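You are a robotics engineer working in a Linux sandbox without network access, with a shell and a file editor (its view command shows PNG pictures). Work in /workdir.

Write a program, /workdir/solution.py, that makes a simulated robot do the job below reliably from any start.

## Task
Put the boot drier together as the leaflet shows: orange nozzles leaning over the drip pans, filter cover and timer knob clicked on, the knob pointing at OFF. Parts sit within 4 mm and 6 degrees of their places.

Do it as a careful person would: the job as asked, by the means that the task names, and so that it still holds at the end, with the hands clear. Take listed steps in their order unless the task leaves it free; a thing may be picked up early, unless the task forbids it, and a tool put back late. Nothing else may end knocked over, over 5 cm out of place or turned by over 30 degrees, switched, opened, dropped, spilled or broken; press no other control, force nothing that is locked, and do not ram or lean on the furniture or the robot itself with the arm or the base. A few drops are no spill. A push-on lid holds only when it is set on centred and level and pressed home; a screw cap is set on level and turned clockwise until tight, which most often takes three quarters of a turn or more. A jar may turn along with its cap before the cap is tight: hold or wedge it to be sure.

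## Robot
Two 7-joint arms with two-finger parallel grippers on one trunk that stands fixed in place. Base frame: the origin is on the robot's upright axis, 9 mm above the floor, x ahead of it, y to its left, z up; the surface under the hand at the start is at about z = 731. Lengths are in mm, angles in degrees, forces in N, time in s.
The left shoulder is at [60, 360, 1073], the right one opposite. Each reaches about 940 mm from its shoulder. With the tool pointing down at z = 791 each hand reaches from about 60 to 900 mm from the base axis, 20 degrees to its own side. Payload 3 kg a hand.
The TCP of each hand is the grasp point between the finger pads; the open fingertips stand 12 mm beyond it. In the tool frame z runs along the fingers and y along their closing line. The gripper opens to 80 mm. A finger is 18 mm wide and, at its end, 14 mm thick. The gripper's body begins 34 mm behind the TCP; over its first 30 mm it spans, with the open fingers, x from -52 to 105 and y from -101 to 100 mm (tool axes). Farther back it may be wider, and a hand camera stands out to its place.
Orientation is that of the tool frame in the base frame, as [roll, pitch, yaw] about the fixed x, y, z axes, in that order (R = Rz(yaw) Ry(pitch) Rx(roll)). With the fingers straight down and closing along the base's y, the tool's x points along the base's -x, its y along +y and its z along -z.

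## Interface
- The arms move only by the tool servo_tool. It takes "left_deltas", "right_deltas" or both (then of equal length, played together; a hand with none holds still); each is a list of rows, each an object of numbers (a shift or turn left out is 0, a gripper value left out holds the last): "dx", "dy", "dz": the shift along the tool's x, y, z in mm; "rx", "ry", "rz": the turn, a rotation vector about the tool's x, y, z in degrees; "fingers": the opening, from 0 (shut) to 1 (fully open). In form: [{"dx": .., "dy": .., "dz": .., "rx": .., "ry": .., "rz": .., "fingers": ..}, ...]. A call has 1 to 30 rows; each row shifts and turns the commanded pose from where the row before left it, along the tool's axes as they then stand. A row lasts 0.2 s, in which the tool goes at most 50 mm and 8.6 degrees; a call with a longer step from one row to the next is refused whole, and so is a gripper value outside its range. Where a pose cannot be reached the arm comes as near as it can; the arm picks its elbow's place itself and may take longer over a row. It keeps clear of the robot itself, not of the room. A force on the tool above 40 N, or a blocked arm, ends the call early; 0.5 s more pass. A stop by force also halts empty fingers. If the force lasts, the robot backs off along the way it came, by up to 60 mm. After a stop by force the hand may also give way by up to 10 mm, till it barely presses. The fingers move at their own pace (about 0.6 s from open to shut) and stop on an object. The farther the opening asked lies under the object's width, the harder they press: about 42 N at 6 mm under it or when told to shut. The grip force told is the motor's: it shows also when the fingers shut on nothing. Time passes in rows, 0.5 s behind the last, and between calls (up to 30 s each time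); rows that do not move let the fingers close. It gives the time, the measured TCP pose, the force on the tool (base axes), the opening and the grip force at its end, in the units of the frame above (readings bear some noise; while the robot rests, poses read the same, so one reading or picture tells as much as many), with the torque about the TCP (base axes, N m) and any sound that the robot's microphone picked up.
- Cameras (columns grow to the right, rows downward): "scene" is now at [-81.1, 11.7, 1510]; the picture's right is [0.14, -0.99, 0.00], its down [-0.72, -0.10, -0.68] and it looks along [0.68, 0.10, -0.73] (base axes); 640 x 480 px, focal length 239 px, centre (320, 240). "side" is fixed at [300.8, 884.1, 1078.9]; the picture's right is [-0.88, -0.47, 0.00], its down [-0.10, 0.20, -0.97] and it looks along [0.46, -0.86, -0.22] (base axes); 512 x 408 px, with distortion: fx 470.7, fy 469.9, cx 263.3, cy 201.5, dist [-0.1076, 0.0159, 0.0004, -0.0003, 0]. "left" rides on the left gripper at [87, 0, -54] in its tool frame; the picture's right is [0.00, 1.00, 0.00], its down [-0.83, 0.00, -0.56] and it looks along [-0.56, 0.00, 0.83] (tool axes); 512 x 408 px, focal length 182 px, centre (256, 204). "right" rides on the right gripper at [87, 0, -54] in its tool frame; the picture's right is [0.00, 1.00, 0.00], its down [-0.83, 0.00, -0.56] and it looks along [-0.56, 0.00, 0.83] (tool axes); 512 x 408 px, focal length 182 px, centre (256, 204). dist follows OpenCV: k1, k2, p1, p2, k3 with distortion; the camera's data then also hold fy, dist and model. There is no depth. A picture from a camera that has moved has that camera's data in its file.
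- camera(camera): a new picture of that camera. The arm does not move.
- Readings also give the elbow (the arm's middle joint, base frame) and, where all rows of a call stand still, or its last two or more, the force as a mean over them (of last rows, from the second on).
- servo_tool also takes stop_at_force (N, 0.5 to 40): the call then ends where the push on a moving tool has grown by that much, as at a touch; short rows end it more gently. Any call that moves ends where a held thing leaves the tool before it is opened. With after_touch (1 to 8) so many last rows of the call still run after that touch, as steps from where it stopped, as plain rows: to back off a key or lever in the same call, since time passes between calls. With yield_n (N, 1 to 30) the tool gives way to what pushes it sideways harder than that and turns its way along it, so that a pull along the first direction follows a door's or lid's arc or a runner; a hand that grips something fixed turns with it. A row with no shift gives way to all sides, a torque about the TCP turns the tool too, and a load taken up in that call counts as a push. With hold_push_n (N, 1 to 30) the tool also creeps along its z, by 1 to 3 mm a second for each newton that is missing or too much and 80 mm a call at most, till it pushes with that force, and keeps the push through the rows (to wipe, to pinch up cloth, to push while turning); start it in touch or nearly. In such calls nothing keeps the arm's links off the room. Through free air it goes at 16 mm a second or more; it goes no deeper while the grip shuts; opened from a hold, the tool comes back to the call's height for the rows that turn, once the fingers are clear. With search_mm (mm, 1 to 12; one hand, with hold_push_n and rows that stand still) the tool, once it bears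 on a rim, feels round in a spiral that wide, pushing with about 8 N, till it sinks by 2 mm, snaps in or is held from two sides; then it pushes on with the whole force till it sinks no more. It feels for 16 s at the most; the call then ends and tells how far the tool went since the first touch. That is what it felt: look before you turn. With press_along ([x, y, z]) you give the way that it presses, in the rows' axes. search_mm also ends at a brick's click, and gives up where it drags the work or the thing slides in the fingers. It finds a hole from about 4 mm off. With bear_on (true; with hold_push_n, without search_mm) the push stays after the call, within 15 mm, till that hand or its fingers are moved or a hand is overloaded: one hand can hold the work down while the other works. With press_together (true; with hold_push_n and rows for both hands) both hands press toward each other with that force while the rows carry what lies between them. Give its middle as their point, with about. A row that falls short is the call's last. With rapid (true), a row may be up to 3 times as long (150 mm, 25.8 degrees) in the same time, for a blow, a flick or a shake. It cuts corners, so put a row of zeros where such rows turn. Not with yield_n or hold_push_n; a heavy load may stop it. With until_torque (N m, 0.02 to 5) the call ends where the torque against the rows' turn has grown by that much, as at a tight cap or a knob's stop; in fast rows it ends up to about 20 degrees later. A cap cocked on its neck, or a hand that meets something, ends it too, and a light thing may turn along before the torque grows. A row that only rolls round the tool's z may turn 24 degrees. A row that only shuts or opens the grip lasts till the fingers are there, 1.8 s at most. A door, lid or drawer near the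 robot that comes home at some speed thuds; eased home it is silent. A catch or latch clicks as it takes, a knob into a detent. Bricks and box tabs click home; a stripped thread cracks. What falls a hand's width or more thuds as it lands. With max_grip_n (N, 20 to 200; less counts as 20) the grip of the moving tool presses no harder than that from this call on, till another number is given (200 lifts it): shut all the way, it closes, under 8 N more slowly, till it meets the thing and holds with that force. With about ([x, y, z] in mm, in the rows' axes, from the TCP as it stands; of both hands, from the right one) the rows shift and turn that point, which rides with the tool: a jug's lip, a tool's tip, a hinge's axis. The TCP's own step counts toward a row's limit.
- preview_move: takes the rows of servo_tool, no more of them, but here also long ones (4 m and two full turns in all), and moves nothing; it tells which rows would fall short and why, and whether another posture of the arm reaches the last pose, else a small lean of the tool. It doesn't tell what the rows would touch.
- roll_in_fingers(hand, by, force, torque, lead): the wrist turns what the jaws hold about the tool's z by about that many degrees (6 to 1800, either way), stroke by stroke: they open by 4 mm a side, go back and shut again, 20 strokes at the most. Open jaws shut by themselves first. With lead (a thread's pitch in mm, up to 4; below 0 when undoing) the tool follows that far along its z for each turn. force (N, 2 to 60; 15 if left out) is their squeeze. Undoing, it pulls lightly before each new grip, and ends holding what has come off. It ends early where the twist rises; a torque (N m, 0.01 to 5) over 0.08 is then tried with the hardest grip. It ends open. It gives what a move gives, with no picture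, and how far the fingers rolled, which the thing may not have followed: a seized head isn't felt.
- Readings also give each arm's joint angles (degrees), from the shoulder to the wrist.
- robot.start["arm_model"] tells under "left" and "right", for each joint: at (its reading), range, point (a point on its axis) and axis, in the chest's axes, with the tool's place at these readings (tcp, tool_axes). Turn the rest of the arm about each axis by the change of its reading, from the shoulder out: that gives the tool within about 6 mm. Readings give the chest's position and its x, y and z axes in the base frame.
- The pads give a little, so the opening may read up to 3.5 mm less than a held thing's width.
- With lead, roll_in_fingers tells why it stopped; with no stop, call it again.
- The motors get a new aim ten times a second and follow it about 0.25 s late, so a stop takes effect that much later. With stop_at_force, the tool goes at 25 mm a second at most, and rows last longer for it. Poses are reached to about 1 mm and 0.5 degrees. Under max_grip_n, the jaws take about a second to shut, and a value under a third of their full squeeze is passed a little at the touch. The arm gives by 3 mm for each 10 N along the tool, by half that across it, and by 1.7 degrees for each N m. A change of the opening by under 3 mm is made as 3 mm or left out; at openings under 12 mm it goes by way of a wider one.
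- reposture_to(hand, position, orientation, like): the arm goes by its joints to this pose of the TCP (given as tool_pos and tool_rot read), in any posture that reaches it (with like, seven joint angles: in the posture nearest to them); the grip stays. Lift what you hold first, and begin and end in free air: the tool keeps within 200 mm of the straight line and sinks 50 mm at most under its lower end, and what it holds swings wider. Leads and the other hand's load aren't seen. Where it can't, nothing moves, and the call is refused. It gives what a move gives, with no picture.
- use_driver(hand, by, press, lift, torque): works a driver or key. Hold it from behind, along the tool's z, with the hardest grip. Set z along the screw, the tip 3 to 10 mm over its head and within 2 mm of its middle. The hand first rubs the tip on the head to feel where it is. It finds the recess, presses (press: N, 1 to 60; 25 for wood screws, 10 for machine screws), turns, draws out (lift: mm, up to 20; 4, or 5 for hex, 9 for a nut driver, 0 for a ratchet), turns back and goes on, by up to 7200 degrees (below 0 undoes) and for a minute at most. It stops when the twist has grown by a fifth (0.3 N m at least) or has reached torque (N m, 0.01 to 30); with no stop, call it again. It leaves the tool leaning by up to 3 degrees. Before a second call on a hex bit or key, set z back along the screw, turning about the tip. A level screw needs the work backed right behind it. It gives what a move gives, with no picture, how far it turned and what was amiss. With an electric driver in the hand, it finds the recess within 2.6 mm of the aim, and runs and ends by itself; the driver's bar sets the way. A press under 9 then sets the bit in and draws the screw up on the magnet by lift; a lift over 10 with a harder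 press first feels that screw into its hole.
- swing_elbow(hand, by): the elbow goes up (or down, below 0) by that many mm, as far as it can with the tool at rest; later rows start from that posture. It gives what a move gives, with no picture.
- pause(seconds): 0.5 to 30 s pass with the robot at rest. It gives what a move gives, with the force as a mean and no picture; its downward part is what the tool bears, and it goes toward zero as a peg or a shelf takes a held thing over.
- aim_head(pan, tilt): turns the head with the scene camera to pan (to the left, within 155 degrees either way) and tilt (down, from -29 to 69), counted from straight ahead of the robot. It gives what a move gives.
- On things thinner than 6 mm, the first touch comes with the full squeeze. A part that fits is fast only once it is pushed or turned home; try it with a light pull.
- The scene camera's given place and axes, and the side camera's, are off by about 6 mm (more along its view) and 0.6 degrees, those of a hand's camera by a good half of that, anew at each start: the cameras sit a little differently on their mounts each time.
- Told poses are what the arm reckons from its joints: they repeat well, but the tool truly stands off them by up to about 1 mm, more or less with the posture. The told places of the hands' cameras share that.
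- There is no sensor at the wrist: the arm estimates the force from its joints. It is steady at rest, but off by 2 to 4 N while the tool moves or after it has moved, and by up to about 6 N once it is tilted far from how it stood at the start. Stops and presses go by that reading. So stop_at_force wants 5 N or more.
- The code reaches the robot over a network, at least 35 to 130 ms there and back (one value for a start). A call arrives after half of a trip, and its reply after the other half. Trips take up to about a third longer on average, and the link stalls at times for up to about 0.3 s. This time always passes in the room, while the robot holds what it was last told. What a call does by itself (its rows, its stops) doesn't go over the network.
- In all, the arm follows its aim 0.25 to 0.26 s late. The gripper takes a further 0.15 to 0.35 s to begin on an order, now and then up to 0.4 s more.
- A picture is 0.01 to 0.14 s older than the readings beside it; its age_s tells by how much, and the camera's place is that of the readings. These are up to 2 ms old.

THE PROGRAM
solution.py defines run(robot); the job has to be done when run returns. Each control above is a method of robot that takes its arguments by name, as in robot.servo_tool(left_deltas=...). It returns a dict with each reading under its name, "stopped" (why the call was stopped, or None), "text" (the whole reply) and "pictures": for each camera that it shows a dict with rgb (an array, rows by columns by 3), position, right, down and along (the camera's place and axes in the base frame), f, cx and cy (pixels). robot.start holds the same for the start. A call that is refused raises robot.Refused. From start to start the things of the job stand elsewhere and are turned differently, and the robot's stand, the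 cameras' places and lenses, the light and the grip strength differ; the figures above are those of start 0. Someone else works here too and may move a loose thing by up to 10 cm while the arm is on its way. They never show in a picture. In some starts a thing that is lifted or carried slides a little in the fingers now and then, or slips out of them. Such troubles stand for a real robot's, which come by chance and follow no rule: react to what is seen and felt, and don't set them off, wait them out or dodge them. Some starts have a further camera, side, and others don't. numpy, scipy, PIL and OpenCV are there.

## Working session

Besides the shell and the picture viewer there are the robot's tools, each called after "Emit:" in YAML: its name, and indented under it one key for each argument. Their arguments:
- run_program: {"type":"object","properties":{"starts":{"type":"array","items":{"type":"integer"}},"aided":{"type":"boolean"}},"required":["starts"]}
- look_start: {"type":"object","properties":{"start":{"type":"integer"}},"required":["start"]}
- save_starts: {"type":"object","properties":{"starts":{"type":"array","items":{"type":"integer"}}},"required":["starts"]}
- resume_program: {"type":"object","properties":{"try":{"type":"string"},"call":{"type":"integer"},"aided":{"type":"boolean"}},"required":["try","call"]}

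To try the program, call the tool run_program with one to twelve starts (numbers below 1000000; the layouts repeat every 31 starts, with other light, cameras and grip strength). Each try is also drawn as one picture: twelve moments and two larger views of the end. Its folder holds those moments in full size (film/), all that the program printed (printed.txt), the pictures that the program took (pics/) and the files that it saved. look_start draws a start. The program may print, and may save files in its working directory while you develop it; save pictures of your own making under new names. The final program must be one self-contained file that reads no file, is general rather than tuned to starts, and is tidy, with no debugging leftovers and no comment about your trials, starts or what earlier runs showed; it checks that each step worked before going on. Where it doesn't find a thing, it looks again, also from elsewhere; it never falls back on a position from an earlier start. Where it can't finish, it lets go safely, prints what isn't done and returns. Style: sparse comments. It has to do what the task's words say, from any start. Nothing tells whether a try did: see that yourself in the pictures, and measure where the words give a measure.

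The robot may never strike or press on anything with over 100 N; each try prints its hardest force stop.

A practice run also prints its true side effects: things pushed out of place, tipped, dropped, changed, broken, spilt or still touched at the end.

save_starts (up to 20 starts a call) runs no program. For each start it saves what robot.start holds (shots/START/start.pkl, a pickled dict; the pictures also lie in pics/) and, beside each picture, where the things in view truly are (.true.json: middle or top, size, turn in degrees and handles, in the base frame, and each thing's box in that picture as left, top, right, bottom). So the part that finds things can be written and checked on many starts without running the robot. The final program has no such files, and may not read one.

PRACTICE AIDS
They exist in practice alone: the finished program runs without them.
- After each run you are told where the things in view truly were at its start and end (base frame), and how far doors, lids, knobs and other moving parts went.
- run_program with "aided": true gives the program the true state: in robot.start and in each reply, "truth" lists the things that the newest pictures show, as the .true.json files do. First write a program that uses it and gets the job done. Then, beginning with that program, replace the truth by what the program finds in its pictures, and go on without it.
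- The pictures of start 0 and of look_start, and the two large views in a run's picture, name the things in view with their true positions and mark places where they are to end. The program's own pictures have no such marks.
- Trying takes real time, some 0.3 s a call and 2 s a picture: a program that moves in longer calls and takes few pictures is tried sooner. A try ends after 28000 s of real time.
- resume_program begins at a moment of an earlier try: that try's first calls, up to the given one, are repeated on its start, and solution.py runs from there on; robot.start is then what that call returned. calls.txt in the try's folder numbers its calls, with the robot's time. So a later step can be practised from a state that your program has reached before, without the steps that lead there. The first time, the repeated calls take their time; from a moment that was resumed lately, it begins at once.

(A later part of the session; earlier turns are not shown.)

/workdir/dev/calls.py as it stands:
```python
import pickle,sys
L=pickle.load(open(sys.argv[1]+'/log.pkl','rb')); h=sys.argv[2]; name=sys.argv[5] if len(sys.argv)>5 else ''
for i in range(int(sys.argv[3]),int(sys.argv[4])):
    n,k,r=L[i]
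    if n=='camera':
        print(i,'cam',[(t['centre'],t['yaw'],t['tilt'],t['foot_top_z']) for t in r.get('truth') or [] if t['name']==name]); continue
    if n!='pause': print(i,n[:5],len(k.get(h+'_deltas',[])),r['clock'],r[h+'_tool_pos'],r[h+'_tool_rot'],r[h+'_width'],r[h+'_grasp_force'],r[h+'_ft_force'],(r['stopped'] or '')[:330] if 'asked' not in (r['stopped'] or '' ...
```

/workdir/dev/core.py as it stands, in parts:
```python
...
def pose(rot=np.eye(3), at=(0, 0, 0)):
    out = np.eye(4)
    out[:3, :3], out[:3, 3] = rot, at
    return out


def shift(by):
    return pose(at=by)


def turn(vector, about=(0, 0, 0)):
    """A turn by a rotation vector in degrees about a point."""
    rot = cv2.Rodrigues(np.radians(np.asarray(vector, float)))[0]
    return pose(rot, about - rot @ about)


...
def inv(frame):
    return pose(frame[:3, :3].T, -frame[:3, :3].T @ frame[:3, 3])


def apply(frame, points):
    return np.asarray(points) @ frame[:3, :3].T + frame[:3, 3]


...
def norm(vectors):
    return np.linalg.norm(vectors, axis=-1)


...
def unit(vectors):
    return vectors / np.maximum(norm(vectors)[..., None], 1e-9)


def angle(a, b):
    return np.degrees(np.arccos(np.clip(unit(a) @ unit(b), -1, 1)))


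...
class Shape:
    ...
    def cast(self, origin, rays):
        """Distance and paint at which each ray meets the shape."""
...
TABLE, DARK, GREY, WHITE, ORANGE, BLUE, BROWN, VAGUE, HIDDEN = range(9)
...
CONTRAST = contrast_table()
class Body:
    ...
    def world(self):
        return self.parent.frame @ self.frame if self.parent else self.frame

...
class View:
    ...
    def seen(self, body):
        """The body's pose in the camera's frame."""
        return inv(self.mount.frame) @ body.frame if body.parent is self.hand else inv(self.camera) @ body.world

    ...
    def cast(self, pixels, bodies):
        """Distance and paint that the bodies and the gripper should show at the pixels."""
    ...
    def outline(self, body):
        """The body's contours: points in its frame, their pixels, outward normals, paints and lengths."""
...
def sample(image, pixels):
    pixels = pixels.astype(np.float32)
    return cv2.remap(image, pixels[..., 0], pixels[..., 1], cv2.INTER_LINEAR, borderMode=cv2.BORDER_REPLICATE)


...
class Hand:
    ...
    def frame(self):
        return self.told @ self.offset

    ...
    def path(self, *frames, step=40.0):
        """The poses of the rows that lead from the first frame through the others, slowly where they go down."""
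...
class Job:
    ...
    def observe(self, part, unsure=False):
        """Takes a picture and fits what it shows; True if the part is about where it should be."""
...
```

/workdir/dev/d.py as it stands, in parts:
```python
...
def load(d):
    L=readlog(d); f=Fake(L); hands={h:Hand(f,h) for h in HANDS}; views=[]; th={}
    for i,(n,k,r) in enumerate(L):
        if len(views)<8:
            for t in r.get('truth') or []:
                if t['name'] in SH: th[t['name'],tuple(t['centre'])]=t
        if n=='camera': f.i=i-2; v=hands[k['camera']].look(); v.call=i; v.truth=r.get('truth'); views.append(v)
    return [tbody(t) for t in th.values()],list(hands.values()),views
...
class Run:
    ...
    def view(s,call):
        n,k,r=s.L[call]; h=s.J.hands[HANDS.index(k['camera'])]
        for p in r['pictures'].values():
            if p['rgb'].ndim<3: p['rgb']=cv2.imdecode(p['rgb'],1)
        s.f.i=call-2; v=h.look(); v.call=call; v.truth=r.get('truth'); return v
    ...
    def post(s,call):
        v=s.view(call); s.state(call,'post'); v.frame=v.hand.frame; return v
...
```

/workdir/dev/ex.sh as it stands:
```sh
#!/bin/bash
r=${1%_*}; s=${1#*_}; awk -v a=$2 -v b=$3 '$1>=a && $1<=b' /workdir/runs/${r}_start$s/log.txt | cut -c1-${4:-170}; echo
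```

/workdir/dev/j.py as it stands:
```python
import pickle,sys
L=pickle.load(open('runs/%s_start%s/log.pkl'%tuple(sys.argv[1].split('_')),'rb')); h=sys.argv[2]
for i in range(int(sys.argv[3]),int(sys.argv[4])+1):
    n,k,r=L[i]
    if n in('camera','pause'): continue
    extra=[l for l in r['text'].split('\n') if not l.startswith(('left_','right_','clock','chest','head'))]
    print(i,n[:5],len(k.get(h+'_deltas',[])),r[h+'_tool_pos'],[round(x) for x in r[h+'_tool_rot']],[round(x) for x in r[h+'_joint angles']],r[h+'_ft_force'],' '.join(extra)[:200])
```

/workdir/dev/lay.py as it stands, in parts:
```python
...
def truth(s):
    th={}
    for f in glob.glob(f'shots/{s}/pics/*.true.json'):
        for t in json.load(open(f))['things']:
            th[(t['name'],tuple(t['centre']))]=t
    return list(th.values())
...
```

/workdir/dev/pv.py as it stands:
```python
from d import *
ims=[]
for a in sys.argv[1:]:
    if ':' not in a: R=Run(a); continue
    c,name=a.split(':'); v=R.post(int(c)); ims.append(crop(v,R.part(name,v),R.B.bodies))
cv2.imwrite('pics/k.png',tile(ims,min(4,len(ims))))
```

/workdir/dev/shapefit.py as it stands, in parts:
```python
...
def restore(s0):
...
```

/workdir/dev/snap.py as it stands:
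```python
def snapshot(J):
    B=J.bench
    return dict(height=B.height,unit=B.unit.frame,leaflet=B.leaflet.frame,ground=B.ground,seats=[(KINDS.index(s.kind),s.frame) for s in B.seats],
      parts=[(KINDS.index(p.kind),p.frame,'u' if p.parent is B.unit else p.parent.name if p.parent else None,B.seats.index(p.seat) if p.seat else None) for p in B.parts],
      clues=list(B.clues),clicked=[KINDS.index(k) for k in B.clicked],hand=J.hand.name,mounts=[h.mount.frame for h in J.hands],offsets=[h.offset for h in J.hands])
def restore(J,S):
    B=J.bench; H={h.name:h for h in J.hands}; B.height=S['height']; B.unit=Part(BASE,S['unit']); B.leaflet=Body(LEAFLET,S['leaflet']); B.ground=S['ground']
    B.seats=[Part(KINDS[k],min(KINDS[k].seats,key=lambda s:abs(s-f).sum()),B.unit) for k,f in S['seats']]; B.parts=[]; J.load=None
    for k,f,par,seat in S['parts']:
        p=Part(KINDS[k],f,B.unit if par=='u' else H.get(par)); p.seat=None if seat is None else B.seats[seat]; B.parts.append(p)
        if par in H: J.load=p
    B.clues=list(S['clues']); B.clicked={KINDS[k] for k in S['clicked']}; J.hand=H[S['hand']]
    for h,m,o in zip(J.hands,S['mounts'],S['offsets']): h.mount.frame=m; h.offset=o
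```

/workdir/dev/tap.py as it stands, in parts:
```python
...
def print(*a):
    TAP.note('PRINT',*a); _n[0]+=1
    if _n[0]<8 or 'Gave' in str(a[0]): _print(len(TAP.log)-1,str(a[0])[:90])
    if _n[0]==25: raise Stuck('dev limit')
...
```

```bash
cd /workdir && export OMP_NUM_THREADS=1 && dev/ex.sh 016_108 250 370 150 | grep -v "FOUND \[\]" | grep -v see; python dev/calls.py runs/016_start108 left 258 268 'boot duct'| cut -c1-200; dev/ex.sh 016_111 190 220 150; dev/ex.sh 016_118 155 182 150;  python dev/pv.py 016_108 261:"boot duct" 016_111 204:cedar 016_118 166:cedar 016_120 598:nozzle
```

```text
250    !  3 (right hand): it sank and bears again, or is held from two sides; the com [-0.2, -1.0, -14.8]
250    push 16.6 -> 1.7 True [-0.2 -0.9  0.2]
254    settle gd 1.7 0.7 True
254 CARRY boot duct left cost 86 w 44 71.0 at [934.  93. 786.] lean 45 45 [480. 100. 786.] [17.1 -0.  97.1]
263    grip 0.0 31.0 [ 0.3 -0.3  1.4]
265 PRINT no proper hold on the boot duct
278    FOUND [('bd', [953.0, 86.0, 786.0], [0.0, -0.0, 1.0], (3, 0))] missing [] 1.1s
278 CARRY glove paddle left cost 22 w 16.6 28.6 at [892. 211. 784.] lean 30 30 seat [-4.7  0.  78.2]
283    grip 15.9 41.2 [-0.8 -2.  -1.8]
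295    push -0.0 -> -0.0 True [-2.2 -0.8  2.1]
299    settle gp 1.0 0.5 True
299 CARRY glove paddle right cost 17 w 16.6 28.6 at [ 596. -193.  784.] lean 15 15 seat [ 2.  -0.  77.3]
308    grip 15.9 41.0 [-1.5 -1.2 -0.5]
319    push -0.7 -> -0.7 True [-2.1 -0.7  1.6]
323    settle gp 2.0 1.4 True
323 CARRY boot duct right cost 33 w 44 56.0 at [ 820. -250.  786.] lean 0 0 [ 480. -100.  786.] [ 0. -0. 86.]
328    grip 44.0 40.9 [-1.6 -1.4  0.2]
335    SLID? 0.69 -> 0.95 [-0.2  0.1  1.1] [ 0.2 -0.2 -0.2]
343 CARRY boot duct left cost 18 w 44 56.0 at [ 480. -100.  786.] lean 15 15 seat [-1.7  0.  86.3]
351    grip 44.0 41.3 [-1.1  0.1 -0.4]
362    push 1.4 -> 1.4 True [-0.1 -0.7  0.6]
366    settle bd 1.1 0.6 True
366 PRINT Gave up: no way to bring the boot duct to its place. Not in place: boot duct, boot nozzle, boot nozzle

258 servo 30 489.1 [925.5, 107.6, 1015.0] [-179.6, 44.9, 151.1] 71.0 0.0 [-0.7, 1.1, -0.2] 
259 servo 13 492.2 [925.0, 107.7, 886.4] [-179.6, 44.9, 151.1] 71.0 0.1 [-1.4, 0.9, 2.4] 
261 cam [([935.0, 94.0, 788.0], -59.0, 0, [740.0, 835.0]), ([821.0, -251.0, 788.0], -100.0, 0, [740.0, 835.0])]
262 servo 7 496.1 [925.7, 109.1, 837.2] [-179.9, 45.1, 150.4] 71.0 0.1 [-0.1, -0.9, 0.5] 
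263 servo 1 497.7 [926.0, 109.1, 837.1] [180.0, 45.2, 150.4] 0.0 31.0 [0.3, -0.3, 1.4] 
264 servo 1 499.0 [926.0, 109.1, 837.1] [180.0, 45.2, 150.4] 71.3 0.2 [0.4, -0.3, 1.3] 
265 servo 6 500.8 [926.4, 109.5, 887.4] [180.0, 45.1, 150.4] 71.3 0.0 [-0.3, 0.0, -0.4] 
266 servo 2 501.8 [926.4, 108.8, 920.0] [180.0, 45.1, 150.4] 71.3 0.1 [-0.1, -0.8, 0.3] 
267 servo 9 504.1 [797.3, 94.6, 920.3] [179.9, 19.9, 179.9] 79.9 0.0 [-1.5, 0.3, -0.6] 
192    see [-1.2  0.7 -0.6] U90 pa55 gd98 bd99 ce80 no94 co73 ('held', [0.0, 0.0, -0.0], [-0.0, -0.0, -0.0])
195    see [-1.   0.3 -0.6] U87 ce82 kn91 co82 ('held', [-0.0, -0.1, 0.0], [0.0, -0.0, 0.0])
197    !  3 (right hand): it sank and bears again, or is held from two sides; the com [-0.8, -1.3, 0.0]
199    push 5.7 -> 5.1 True [-13.8  -8.3  28.6]
204    see [-0.8  1.  -0.6] U94 pa73 gd95 bd99 ce59 no90 kn89 co89
204 PRINT the cedar block doesn't sit as it should
218    see [ 0.6  1.3 -0.3] U78 pa62 gd93 pa86 bd88 no81 kn80 co91
218    settle ce 0.7 0.1 True
218    FOUND [('ce', [725.0, -49.0, 806.0], [-0.0, -0.0, 1.0], (2, 0))] missing [] 0.8s
218    FOUND [] missing [] 0.0s
218 CARRY drip pan right cost 47 w 64 76.0 at [ 597. -243.  749.] lean 30 30 seat [ 7.9  0.  22.8]

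157    see [-1.9  0.  -1.3] U85 pa97 bd96 ce66 kn61 co94 ('held', [0.1, -0.1, -0.0], [0.0, 0.0, 0.0])
157    SLID? 0.66 -> 0.70 [ 0.1 -0.1 -0. ] [0. 0. 0.]
159    !  3 (right hand): it sank and bears again, or is held from two sides; the com [-0.4, -0.1, 0.0]
161    push 4.3 -> 4.3 True [-8.4 -5.1 27.9]
166    see [-1.1  0.2 -1.2] U86 pa90 bd98 ce46 gd94 no91 kn72 co89
166 PRINT the cedar block doesn't sit as it should
180    see [-0.4  0.3 -1.2] U78 pa83 pa79 bd92 bd91 gp91 gd86 no78 kn78 co90
180    settle ce 0.3 0.1 True
180    FOUND [('ce', [712.0, 42.0, 800.0], [-0.0, 0.0, 1.0], (2, 0))] missing [] 0.9s
180    FOUND [] missing [] 0.0s
180 CARRY drip pan right cost 28 w 64 76.0 at [ 545. -174.  744.] lean 0 0 seat [ 0. -0. 21.]
Traceback (most recent call last):
  File "/workdir/dev/pv.py", line 5, in <module>
    c,name=a.split(':'); v=R.post(int(c)); ims.append(crop(v,R.part(name,v),R.B.bodies))
                           ~~~~~~^^^^^^^^
  File "/workdir/dev/d.py", line 57, in post
    v=s.view(call); s.state(call,'post'); v.frame=v.hand.frame; return v
  File "/workdir/dev/d.py", line 51, in view
    n,k,r=s.L[call]; h=s.J.hands[HANDS.index(k['camera'])]
                                             ~^^^^^^^^^^
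KeyError: 'camera'
```

View /workdir/pics/k.png

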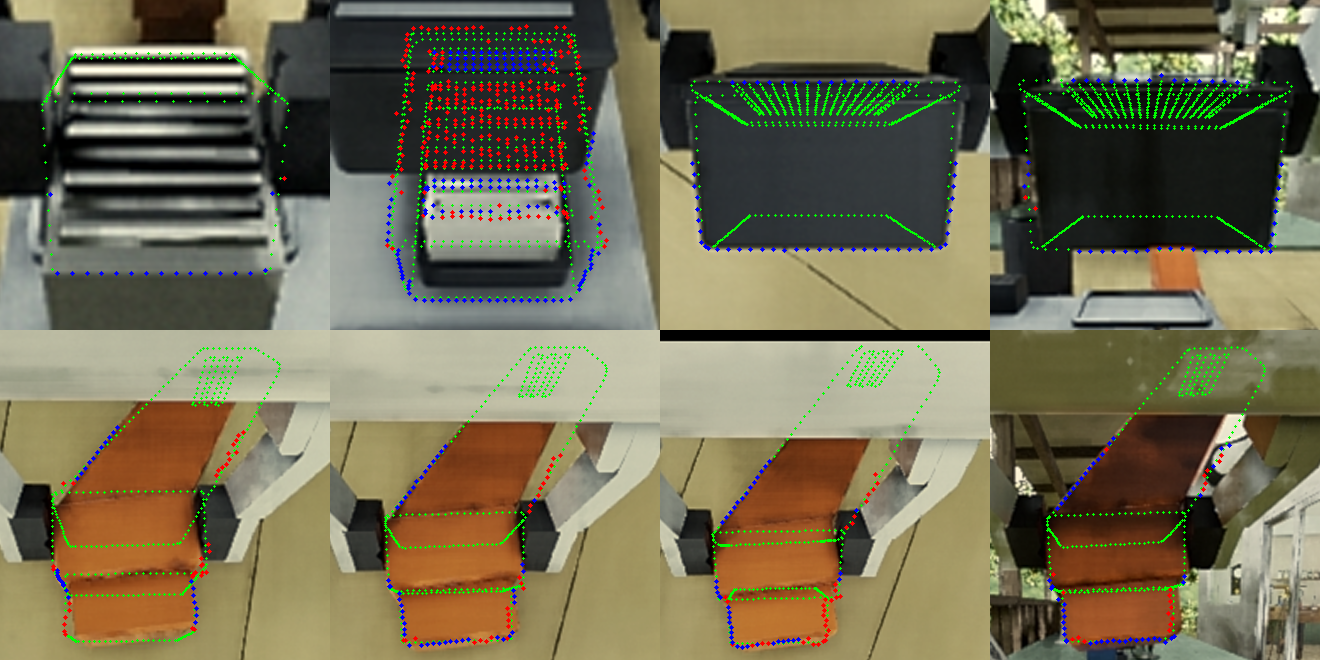

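```bash
cd /workdir && export OMP_NUM_THREADS=1 && python - <<'E'
import pickle,numpy as np
L=pickle.load(open('runs/016_start108/log.pkl','rb'))
m=L[0][2]['arm_model']['left']
print(m)
E
python dev/j.py 016_108 left 258 262 | cut -c1-130;  python dev/j.py 016_120 left 722 727 | cut -c1-130; grep -ln "arm_model" dev/*.py; cat dev/t12.py | head -30
```

```text
{'at': [12.75, -4.67, 4.92, 127.29, 0.48, 57.37, 17.38], 'range': [[-164.0, 164.0], [-99.0, 99.0], [-164.0, 164.0], [6.0, 174.0], [-164.0, 164.0], [-33.0, 179.0], [-209.0, 119.0]], 'point': [[60.0, 360.0, 0.0], [60.0, 360.0, 0.0], [34.9, 365.7, 315.0], [113.3, 340.7, 321.6], [464.1, 230.1, 184.0], [464.1, 230.1, 184.0], [548.0, 203.7, 77.0]], 'axis': [[0.0, 0.0, -1.0], [0.2206, 0.9754, 0.0], [0.0794, -0.018, -0.9967], [0.3032, 0.9529, 0.007], [-0.8036, 0.2518, 0.5393], [0.2989, 0.9543, -0.0001], [0.0002, 0.0, 1.0]], 'slides': [False, False, False, False, False, False, False], 'tcp': [548.0, 203.7, -23.0], 'tool_axes': [[-1.0, 0.0002, 0.0002], [0.0002, 1.0, 0.0], [-0.0002, 0.0, -1.0]]}
258 servo 30 [925.5, 107.6, 1015.0] [-180, 45, 151] [18, 57, -3, 55, 26, 26, -31] [-0.7, 1.1, -0.2] left joints allow a turn about
259 servo 13 [925.0, 107.7, 886.4] [-180, 45, 151] [17, 70, 0, 50, 30, 18, -37] [-1.4, 0.9, 2.4] left joints allow a turn about th
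262 servo 7 [925.7, 109.1, 837.2] [-180, 45, 150] [16, 78, 2, 43, 29, 17, -38] [-0.1, -0.9, 0.5] left joints allow a turn about th
722 servo 6 [460.9, 100.1, 957.2] [180, -33, 110] [68, 14, -30, 118, -11, 77, -28] [1.4, -0.4, 1.2] left joints allow a turn about
723 servo 15 [764.9, 229.6, 955.5] [179, 47, 82] [11, 42, -15, 80, 59, 78, -122] [1.5, 0.2, 0.7] left joints allow a turn about th
726 servo 3 [765.1, 234.2, 927.0] [177, 47, 80] [11, 44, -16, 81, 61, 76, -126] [2.1, 0.4, -0.8] left joints allow a turn about th
from d import *
import lay
def leaflets():
    out={}
    for s in range(31):
        for t in lay.truth(s):
            if t['name']=='leaflet': out[s]=t
        for d in glob.glob(f'runs/*_start{s}/log.pkl'):
            if '006' in d or '004' in d or '002' in d or s in out: continue
            for n,k,r in pickle.load(open(d,'rb')):
                for t in r.get('truth') or []:
                    if t['name']=='leaflet': out[s]=t
    return out
LF=leaflets()
def truebench(s):
    st=pickle.load(open(f'shots/{s}/start.pkl','rb')); hands=[Hand(types.SimpleNamespace(start=st),h) for h in HANDS]
    T=[tbody(t) for t in lay.truth(s) if t['name'] in SH and t['name']!='leaflet']; B=Bench(T[0].frame[2,3]); B.leaflet=tbody(LF[s]) if s in LF else None
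    B.unit=Part(BASE,[b for b in T if b.shape is UNIT][0].frame); B.seats=[seat for kind in KINDS for seat in sorted((Part(kind,f,B.unit) for f in kind.seats),key=lambda seat:-seat.centre[0])]; B.parts=[Part(k,b.frame) for k in KINDS for b in T if b.shape is k.shape]
    g=block(range(380,1000,20),range(-420,600,20),[0])[:,:2]; B.ground=g,g[:,0]-300
    return B,hands
if __name__=='__main__':
  for s in range(31):
    B,hands=truebench(s); t0=time.time(); line=[]
    for k in KINDS:
        seats=list(k.seats)
        while seats:
            c=[]; loose=[p for p in B.parts if p.kind is k and p.seat is None]; bp=bs=np.inf
            for h in hands:
                cs=[grasp_costs(h,k,B.unit.frame@x,B.bodies,B.height).min(0) for x in seats]
                for p in loose:
```

```bash
cd /workdir && export OMP_NUM_THREADS=1 && cat dev/lay.py | head -20; python - <<'E'
import sys; sys.path.insert(0,'dev')
import lay,pickle,glob,numpy as np
for d in sorted(glob.glob('runs/016*')):
    s=int(d.split('start')[1]); L=pickle.load(open(d+'/log.pkl','rb')); T=L[0][2]['truth']
    f=lambda T:[(t['centre'][:2],t['yaw']) for t in T if t['name'] in('drier unit','air filter','cedar block')]
    print(s,s%31,f(T),f(lay.truth(s%31)))
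E
```

```text
import json,glob,pickle,numpy as np,cv2
def truth(s):
    th={}
    for f in glob.glob(f'shots/{s}/pics/*.true.json'):
        for t in json.load(open(f))['things']:
            th[(t['name'],tuple(t['centre']))]=t
    return list(th.values())
col={'drier unit':(128,128,128),'boot duct':(0,0,0),'boot nozzle':(0,128,255),'glove duct':(80,0,80),'glove paddle':(255,0,0),'drip pan':(0,100,0),'air filter':(200,200,0),'cedar block':(40,80,150),'filter cover':(150,0,255),'timer knob':(0,0,255),'leaflet':(200,200,200)}
if __name__=='__main__':
  ims=[]
  for s in range(31):
    k=0.25
    im=np.full((270,400,3),255,np.uint8)
    P=lambda x,y:(int((850-y)*k*16),int((1250-x)*k*16))
    for sy in(360,-360): cv2.circle(im,P(60,sy),int(800*k*16),(220,220,220),1,cv2.LINE_AA,4)
    for t in truth(s):
        a=np.radians(t['yaw']);c,sn=np.cos(a),np.sin(a);w,h=t['size'][0]/2,t['size'][1]/2
        pts=[P(t['centre'][0]+c*u-sn*v,t['centre'][1]+sn*u+c*v) for u,v in[(-w,-h),(w,-h),(w,h),(-w,h)]]
        cv2.polylines(im,[np.array(pts)],True,col.get(t['name'],(0,255,0)),1,cv2.LINE_AA,4)
        if t['name'] not in col: print(s,t)
101 8 [([715.0, 75.0], -98.0), ([549.0, 37.0], -138.0), ([698.0, -222.0], 68.0)] [([715.0, 75.0], -98.0), ([549.0, 36.0], -138.0), ([698.0, -222.0], 68.0)]
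106 13 [([644.0, 141.0], -92.0), ([405.0, 305.0], 24.0), ([630.0, -221.0], 22.0)] [([644.0, 141.0], -92.0), ([405.0, 305.0], 24.0), ([630.0, -221.0], 22.0)]
107 14 [([813.0, -54.0], 8.0), ([608.0, -17.0], 151.0), ([593.0, -226.0], 60.0)] [([813.0, -54.0], 8.0), ([608.0, -17.0], 151.0), ([593.0, -226.0], 60.0)]
108 15 [([730.0, 46.0], -93.0), ([482.0, 142.0], 5.0), ([545.0, -145.0], 172.0)] [([683.0, 99.0], -93.0), ([436.0, 196.0], 5.0), ([500.0, -92.0], 172.0)]
110 17 [([689.0, 422.0], -79.0), ([508.0, 580.0], 65.0), ([662.0, 39.0], 145.0)] [([689.0, 422.0], -79.0), ([508.0, 580.0], 65.0), ([662.0, 39.0], 145.0)]
111 18 [([818.0, -42.0], -177.0), ([487.0, -91.0], -139.0), ([768.0, -207.0], -40.0)] [([818.0, -42.0], -177.0), ([487.0, -91.0], -139.0), ([768.0, -207.0], -40.0)]
112 19 [([718.0, 128.0], -93.0), ([567.0, 171.0], -50.0), ([426.0, -192.0], -128.0)] [([718.0, 128.0], -93.0), ([567.0, 171.0], -50.0), ([426.0, -192.0], -128.0)]
114 21 [([721.0, 23.0], -96.0), ([572.0, 155.0], -107.0), ([450.0, -213.0], 47.0)] [([721.0, 23.0], -96.0), ([572.0, 155.0], -107.0), ([450.0, -213.0], 47.0)]
118 25 [([703.0, 42.0], -85.0), ([561.0, 105.0], -92.0), ([404.0, -199.0], 177.0)] [([703.0, 42.0], -85.0), ([561.0, 105.0], -92.0), ([404.0, -199.0], 177.0)]
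120 27 [([705.0, 111.0], -95.0), ([545.0, 197.0], -62.0), ([605.0, -219.0], 25.0)] [([705.0, 111.0], -95.0), ([545.0, 197.0], -62.0), ([605.0, -219.0], 25.0)]
96 3 [([674.0, 23.0], -88.0), ([524.0, 59.0], -65.0), ([712.0, -186.0], 125.0)] [([674.0, 23.0], -88.0), ([524.0, 59.0], -65.0), ([712.0, -186.0], 125.0)]
99 6 [([764.0, 46.0], -94.0), ([552.0, 135.0], 95.0), ([428.0, -49.0], 134.0)] [([764.0, 46.0], -94.0), ([552.0, 135.0], 95.0), ([428.0, -49.0], 134.0)]
```

```bash
cd /workdir && export OMP_NUM_THREADS=1 && cat > dev/hs.py <<'E'
import glob,re,collections,numpy as np,sys,pickle
H=collections.defaultdict(list); S=collections.defaultdict(list); rep=[]
for d in sorted(sum((glob.glob(f'runs/{a}*') for a in sys.argv[1:]),[])):
    for l in open(d+'/log.txt'):
        if m:=re.search(r'CARRY (\w+ \w+)',l): k=m[1]
        if m:=re.search(r'push (\S+) -> (\S+) True',l): H[k].append(float(m[2])); S[k].append(float(m[1])-float(m[2])>2)
    L=pickle.load(open(d+'/log.pkl','rb')); rep.append(sum(n=='reposture_to' for n,_,_ in L))
for k in H: print(k,len(H[k]),np.percentile(H[k],[0,10,50,90,100]).round(1),'searched %.2f'%np.mean(S[k]))
print(rep)
E
python dev/hs.py 015 016; python - <<'E'
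import sys; sys.path.insert(0,'/workdir/dev')
import lay,numpy as np,collections
D=collections.defaultdict(list)
for s in range(31):
    for t in lay.truth(s): D[t['name']].append(min(np.hypot(t['centre'][0]-60,t['centre'][1]-y) for y in (360,-360)))
for k in D: print(k,np.sort(D[k])[-5:].round())
E
```

```text
air filter 16 [ 0.2  1.1  3.2 11.4 16.7] searched 0.50
filter cover 15 [-0.3 -0.   0.4  2.   2.1] searched 0.80
timer knob 14 [-3.4 -3.1 -2.2  0.6  0.9] searched 0.79
cedar block 14 [0.6 1.6 3.8 5.2 5.4] searched 0.57
drip pan 27 [-0.4  0.2  0.9  1.6  3.3] searched 0.26
glove duct 26 [-0.3  0.2  1.   1.7  2.2] searched 0.46
glove paddle 26 [-1.1 -0.7  0.2  1.3  2.2] searched 0.00
boot duct 25 [-1.5 -0.8  0.9  1.8  2.1] searched 0.04
boot nozzle 24 [-0.8 -0.5  0.5  1.9  3.3] searched 0.12
[2, 0, 0, 2, 2, 2, 24, 1, 0, 1, 1, 0, 0, 2, 0, 1]
drier unit [778. 792. 813. 822. 837.]
boot duct [842. 846. 856. 864. 907.]
boot nozzle [807. 831. 859. 863. 909.]
glove duct [832. 836. 851. 863. 884.]
glove paddle [791. 799. 862. 865. 869.]
drip pan [635. 648. 667. 717. 778.]
air filter [587. 593. 623. 646. 656.]
cedar block [682. 724. 742. 750. 873.]
filter cover [603. 627. 636. 658. 690.]
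timer knob [645. 660. 670. 677. 680.]
leaflet [949. 950. 959. 961. 973.]
```

```bash
cd /workdir && export OMP_NUM_THREADS=1 && python dev/calls.py runs/016_start111 right 181 205 'cedar block' | cut -c1-130; python dev/calls.py runs/016_start111 right 204 205 'drier unit' | cut -c1-130;  python dev/pv.py 016_111 192:cedar 195:cedar 204:cedar 016_118 166:cedar
```

```text
181 servo 3 399.0 [769.0, -205.2, 812.1] [-179.7, -15.1, -64.0] 37.8 0.0 [-0.8, -0.5, 2.0] 
183 cam [([768.0, -207.0, 754.0], -40.0, 0, [741.0, 767.0])]
184 servo 7 403.2 [766.9, -205.4, 760.2] [-179.7, -15.1, -64.6] 37.8 0.2 [-0.5, -1.0, 1.2] 
185 servo 1 404.4 [766.9, -205.5, 760.3] [-179.7, -15.1, -64.6] 25.8 38.3 [-0.5, -0.9, 1.1] 
186 servo 4 405.9 [767.1, -205.5, 784.7] [-179.7, -15.1, -64.6] 25.8 37.9 [0.0, 0.3, 1.5] 
188 cam [([768.0, -207.0, 779.0], -40.0, 0, [766.0, 792.0])]
189 servo 3 408.5 [766.6, -205.8, 861.7] [-179.7, -15.1, -64.6] 25.8 37.9 [-0.5, -0.2, 0.0] 
190 servo 7 410.6 [722.2, -45.0, 861.9] [179.8, -14.9, -91.2] 25.8 37.8 [-0.3, -1.2, 1.6] 
192 cam [([722.0, -47.0, 856.0], -67.0, 1, [843.0, 869.0])]
193 servo 4 413.8 [725.3, -45.9, 832.2] [179.9, -14.9, -91.2] 25.8 38.2 [-0.4, -1.9, 1.0] 
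195 cam [([725.0, -48.0, 826.0], -67.0, 1, [813.0, 840.0])]
196 servo 8 417.4 [725.9, -45.5, 818.5] [179.9, -14.9, -91.7] 25.6 38.4 [-0.4, -1.5, 0.3] touch
197 servo 3 431.8 [725.2, -47.0, 818.1] [179.6, -13.8, -90.5] 25.6 38.1 [0.0, -0.4, 1.6] stopped in row 3 (right hand): it sank an
198 servo 8 434.1 [725.2, -46.9, 818.0] [179.9, -13.7, -90.5] 25.6 38.0 [-7.6, -4.8, 15.9] 
199 servo 8 436.3 [725.2, -46.9, 817.9] [179.9, -13.6, -90.5] 25.6 38.0 [-13.8, -8.3, 28.6] 
200 servo 1 438.4 [725.2, -47.0, 818.0] [-180.0, -13.6, -90.6] 37.6 0.1 [0.5, -0.1, 0.9] 
201 servo 6 440.2 [725.8, -47.2, 852.4] [179.4, -13.5, -90.5] 37.6 0.1 [-0.7, -0.5, 1.0] 
202 servo 2 441.2 [725.5, -45.9, 868.1] [179.9, -14.1, -90.5] 37.6 0.0 [-0.7, -1.1, -0.4] 
204 cam [([724.0, -49.0, 807.0], -67.0, 0, [794.0, 820.0])]
204 cam [([725.0, -40.0, 777.0], 178.0, 0, [741.0, 812.0])]
```

View /workdir/pics/k.png

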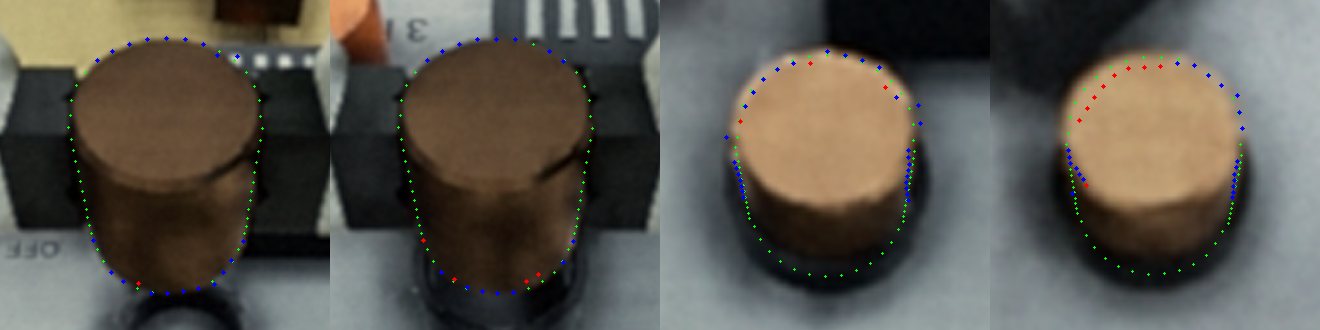

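```bash
cd /workdir && export OMP_NUM_THREADS=1 && cp -r src old/src_ctx5a && cat > dev/t31.py <<'E'
from d import *
D=collections.defaultdict(list)
for d in sorted(glob.glob('runs/01[356]*')):
    if d.endswith('96'): continue
    R=Run(d)
    for (c,tag) in sorted(R.S):
        if tag!='post' or R.L[c][0]!='camera': continue
        v=R.post(c)
        for p in R.B.parts+[R.B.unit]:
            T=[t for t in v.truth or [] if t['name']==p.kind.name and norm(t['centre']-p.centre)<4 and abs(t['tilt']-angle(p.world[:3,2],Z))<2]
            if not T or norm(p.centre-v.frame[:3,3])>130: continue
            points,pixels,normals,paint,length=v.outline(p)
            if not len(points): continue
            distance=norm(apply(v.seen(p),points)); aside=np.array([[0],[-0.7],[0.7],[1.9]])+np.array([[0],[0],[1],[1]])*0.6*v.focal/distance
            depth,shown=(a.reshape(4,-1) for a in v.cast((pixels+aside[...,None]*normals).reshape(-1,2),R.B.bodies))
            keep=(depth[0]>distance-2)&(shown[1]==paint)&(shown[2]==shown[3])
            a,b=(sample(v.rgb,(pixels+k*normals)[None])[0] for k in(-2.2,2.2))
            for i in np.flatnonzero(keep): D[paint[i],shown[2,i]].append(np.r_[a[i],b[i]])
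        R.L[c][2]['pictures']={}
pickle.dump({k:np.array(v) for k,v in D.items()},open('dev/pairs.pkl','wb'))
E
time python dev/t31.py; cat > dev/t32.py <<'E'
from d import *
D=pickle.load(open('dev/pairs.pkl','rb')); N='TABLE DARK GREY WHITE ORANGE BLUE BROWN VAGUE'.split(); W=unit(np.random.default_rng(0).normal(size=(3000,3)))
for (a,b),x in sorted(D.items()):
    if len(x)<150 or a==b or VAGUE in(a,b): continue
    d=(x[:,:3]-x[:,3:])[::max(1,len(x)//3000)]; s=lambda c:np.clip((c-4)/16,0,1).mean(0); k=norm(CONTRAST[a,b]) or 1
    sc=s(k*d@W.T); sa=s(abs(k*d@W.T))
    print(N[a],N[b],len(x),'now %.2f'%s(d@CONTRAST[a,b]),'best %.2f'%sc.max(),W[sc.argmax()].round(2),'abs %.2f'%sa.max(),W[sa.argmax()].round(2))
E
python dev/t32.py
```

```text
Traceback (most recent call last):
  File "/workdir/dev/t31.py", line 5, in <module>
    R=Run(d)
  File "/workdir/dev/d.py", line 47, in __init__
    s.d=d=d if '/' in d else 'runs/%s_start%s'%tuple(d.split('_')); s.L=pickle.load(open(d+'/log.pkl','rb')); s.S=pickle.load(open(d+'/states.pkl','rb')); s.f=Fake(s.L); s.J=Job(s.f); s.B=s.J.bench
                                                                                                                              ~~~~^^^^^^^^^^^^^^^^^^^^^^
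FileNotFoundError: [Errno 2] No such file or directory: 'runs/013_start28/states.pkl'

real	0m5.066s
user	0m4.827s
sys	0m0.183s
Traceback (most recent call last):
  File "/workdir/dev/t32.py", line 2, in <module>
    D=pickle.load(open('dev/pairs.pkl','rb')); N='TABLE DARK GREY WHITE ORANGE BLUE BROWN VAGUE'.split(); W=unit(np.random.default_rng(0).normal(size=(3000,3)))
                  ~~~~^^^^^^^^^^^^^^^^^^^^^^
FileNotFoundError: [Errno 2] No such file or directory: 'dev/pairs.pkl'
```

```bash
cd /workdir && export OMP_NUM_THREADS=1 && sed -i "s/runs\/01\[356\]/runs\/01[56]/" dev/t31.py && time python dev/t31.py && python dev/t32.py
```

```text
DARK TABLE 55390 now 0.96 best 0.97 [-0.7  -0.44  0.56] abs 0.98 [-0.74 -0.63 -0.22]
DARK GREY 75971 now 0.93 best 0.93 [-0.52 -0.59 -0.62] abs 0.97 [-0.55 -0.6  -0.58]
DARK WHITE 2918 now 0.92 best 0.92 [-0.63 -0.65 -0.41] abs 0.97 [0.66 0.61 0.44]
DARK ORANGE 5264 now 0.91 best 0.91 [-0.88  0.07  0.47] abs 0.94 [-0.55 -0.6  -0.58]
DARK BLUE 586 now 0.59 best 0.63 [ 0.76  0.2  -0.62] abs 0.86 [-0.25 -0.49 -0.84]
DARK BROWN 1073 now 0.74 best 0.84 [-0.74  0.14  0.65] abs 0.89 [-0.8  -0.54 -0.27]
GREY TABLE 39470 now 0.96 best 0.96 [-0.55 -0.13  0.83] abs 0.96 [-0.55 -0.13  0.83]
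GREY DARK 59860 now 0.97 best 0.97 [0.43 0.6  0.68] abs 0.99 [-0.59 -0.56 -0.59]
GREY WHITE 409 now 0.38 best 0.61 [-0.54  0.03  0.84] abs 0.83 [-0.48 -0.56 -0.68]
GREY ORANGE 291 now 0.95 best 0.97 [-0.7   0.2   0.69] abs 0.98 [0.45 0.52 0.72]
WHITE TABLE 2751 now 0.98 best 0.99 [-0.55 -0.13  0.83] abs 0.99 [-0.55 -0.13  0.83]
WHITE DARK 943 now 0.99 best 0.99 [0.24 0.38 0.89] abs 1.00 [0.34 0.5  0.8 ]
WHITE GREY 931 now 0.88 best 0.88 [ 0.85  0.44 -0.28] abs 0.96 [0.67 0.62 0.41]
ORANGE TABLE 21615 now 0.96 best 0.96 [ 0.65 -0.68 -0.34] abs 0.97 [ 0.64 -0.59 -0.5 ]
ORANGE DARK 3514 now 0.99 best 0.99 [ 0.83 -0.21 -0.52] abs 0.99 [ 0.83 -0.21 -0.52]
ORANGE GREY 5848 now 0.93 best 0.99 [ 0.65 -0.04 -0.76] abs 0.99 [-0.73  0.24  0.64]
ORANGE WHITE 1062 now 0.91 best 0.95 [ 0.72 -0.27 -0.64] abs 0.95 [ 0.72 -0.27 -0.64]
BLUE TABLE 15494 now 0.98 best 0.99 [-0.64 -0.23  0.73] abs 0.99 [-0.64 -0.23  0.73]
BLUE DARK 4122 now 0.95 best 0.95 [-0.65 -0.01  0.76] abs 0.95 [ 0.05 -0.4  -0.92]
BLUE GREY 5492 now 0.99 best 1.00 [-0.72 -0.19  0.66] abs 1.00 [ 0.76  0.13 -0.64]
BLUE WHITE 600 now 0.97 best 0.99 [-0.64 -0.18  0.75] abs 0.99 [ 0.67  0.12 -0.73]
BLUE ORANGE 328 now 0.99 best 1.00 [-0.79 -0.1   0.6 ] abs 1.00 [-0.79 -0.1   0.6 ]
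BROWN TABLE 1655 now 0.88 best 0.94 [ 0.57 -0.81  0.1 ] abs 0.95 [0.79 0.37 0.49]
BROWN DARK 1765 now 0.92 best 0.99 [ 0.73 -0.12 -0.67] abs 0.99 [ 0.73 -0.12 -0.67]
BROWN GREY 2384 now 0.92 best 1.00 [ 0.75 -0.23 -0.62] abs 1.00 [ 0.75 -0.23 -0.62]
real	0m18.385s
user	0m17.929s
sys	0m0.380s
```

```bash
cd /workdir && export OMP_NUM_THREADS=1 && cat dev/sub.py && cat > dev/t33.py <<'E'
from d import *
AB={'air filter':'fi','filter cover':'co','timer knob':'kn','cedar block':'ce','drip pan':'pa','glove duct':'gd','glove paddle':'gp','boot duct':'bd','boot nozzle':'no','drier unit':'U'}
res=collections.defaultdict(list); kinds=sys.argv[1].split(','); rng=np.random.default_rng(0); bad=[]
if len(sys.argv)>2: exec(sys.argv[2])
for d in sorted(glob.glob('runs/01[56]*')):
    R=Run(d); n=collections.Counter(); ref=None
    for (c,tag) in sorted(R.S):
        if tag!='pre' or (c+2,'post') not in R.S: continue
        restore(R.J,R.S[c,'pre']); p=R.J.load; h=R.J.hand
        if not p: ref=None; continue
        k=AB[p.kind.name]
        if k not in kinds and 'all' not in kinds or n[k]>=(6 if len(kinds)==1 and k in kinds else 3): continue
        v=R.view(c+2); T=[t for t in v.truth or [] if t['name']==p.kind.name and norm(t['centre']-p.centre)<60]
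        if not T: continue
        tc=apply(inv(h.frame),T[0]['centre'])
        if ref is None: ref,tc0=p.frame,tc
        if norm(tc-tc0)>1.8 or norm(tc-apply(ref,p.shape.centre))>4.2 or abs(angle((h.frame@ref)[:3,2],Z)-T[0]['tilt'])>2 or abs(h.opening-45)<.3: continue
        n[k]+=1; g=-h.frame[2,:3]*(1,0,1)
        for mode,pert in enumerate([pose(),shift(-g*rng.uniform(3,6)),shift(-g*rng.uniform(6,16)),shift(rng.normal(size=3)*(3,0,3))@turn(Y*rng.uniform(-12,12))]):
            restore(R.J,R.S[c,'pre']); p=R.J.load; p.frame=pert@ref; R.f.i=c; ok=R.J.observe(p)
            e=norm((p.world-h.frame@ref)[:2,3]); a=angle(p.frame[:3,2],ref[:3,2]); res[k,mode].append((e,a,ok))
            if (e>3 or a>4 or not ok) and mode==0: bad.append('%s:%d %.0f/%.0f/%d'%(d[5:].replace('start',''),c+2,e,a,ok))
for k in AB.values():
    if (k,0) in res: print(k,len(res[k,0]),*['| e %.1f %.1f a %.1f bad %d no %d'%(np.median(x[:,0]),np.percentile(x[:,0],90),np.percentile(x[:,1],90),(((x[:,0]>3)|(x[:,1]>4))&(x[:,2]>0)).sum(),(x[:,2]==0).sum()) for x in [np.array(res[k,m]) for m in range(4)]])
print(*bad)
E
time python dev/t33.py all
```

```text
def sub(f,a,b):
    import glob
    if not f.startswith(('src','dev')): f=glob.glob(f'src/{f}*')[0]
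    s=open(f).read(); assert s.count(a)==1,(f,a,s.count(a)); open(f,'w').write(s.replace(a,b))
def between(f,a,b,new):
    import glob
    if not f.startswith(('src','dev')): f=glob.glob(f'src/{f}*')[0]
    s=open(f).read(); i=s.index(a); j=s.index(b,i+1) if b else len(s); open(f,'w').write(s[:i]+new+s[j:])
fi 44 | e 0.6 3.3 a 8.7 bad 5 no 0 | e 0.5 3.4 a 8.8 bad 5 no 0 | e 0.6 4.1 a 8.8 bad 5 no 0 | e 1.2 7.1 a 20.5 bad 26 no 0
co 43 | e 0.4 0.7 a 0.1 bad 0 no 0 | e 0.6 0.9 a 1.4 bad 0 no 0 | e 0.6 0.9 a 1.4 bad 1 no 0 | e 0.5 1.2 a 1.8 bad 0 no 0
kn 38 | e 0.3 0.6 a 0.0 bad 0 no 0 | e 0.3 0.9 a 0.3 bad 0 no 0 | e 0.3 1.3 a 0.4 bad 0 no 0 | e 1.4 2.5 a 5.0 bad 8 no 0
ce 33 | e 0.4 1.1 a 0.0 bad 0 no 0 | e 0.4 1.6 a 0.2 bad 1 no 0 | e 0.4 1.6 a 0.2 bad 0 no 0 | e 1.1 2.9 a 8.6 bad 17 no 0
pa 41 | e 0.6 3.3 a 1.5 bad 6 no 0 | e 0.6 3.3 a 1.6 bad 6 no 0 | e 0.6 3.3 a 1.7 bad 7 no 0 | e 0.8 3.2 a 4.3 bad 8 no 0
gd 39 | e 0.6 1.0 a 0.2 bad 0 no 0 | e 0.5 1.5 a 1.1 bad 0 no 0 | e 0.6 1.7 a 0.6 bad 1 no 0 | e 0.8 3.1 a 6.2 bad 12 no 0
gp 38 | e 0.3 0.6 a 0.1 bad 0 no 0 | e 0.3 0.8 a 0.7 bad 0 no 0 | e 0.4 0.8 a 0.7 bad 0 no 0 | e 0.7 3.6 a 3.1 bad 5 no 0
bd 38 | e 0.3 0.9 a 0.2 bad 0 no 0 | e 0.5 1.4 a 0.4 bad 0 no 0 | e 0.5 1.0 a 0.7 bad 0 no 0 | e 0.7 3.8 a 3.4 bad 8 no 0
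no 36 | e 0.6 1.1 a 1.0 bad 0 no 0 | e 0.7 1.3 a 1.0 bad 0 no 0 | e 0.6 1.3 a 1.1 bad 0 no 0 | e 0.7 1.7 a 1.1 bad 0 no 0
015_12:217 16/1/1 016_112:168 3/2/1 016_112:172 3/1/1 016_112:175 4/1/1 016_114:59 16/24/1 016_120:41 10/12/1 016_120:44 7/12/1 016_120:345 3/2/1 016_96:43 4/24/1 016_96:46 7/12/1 016_99:200 4/2/1
real	8m26.362s
user	8m22.993s
sys	0m0.288s
```

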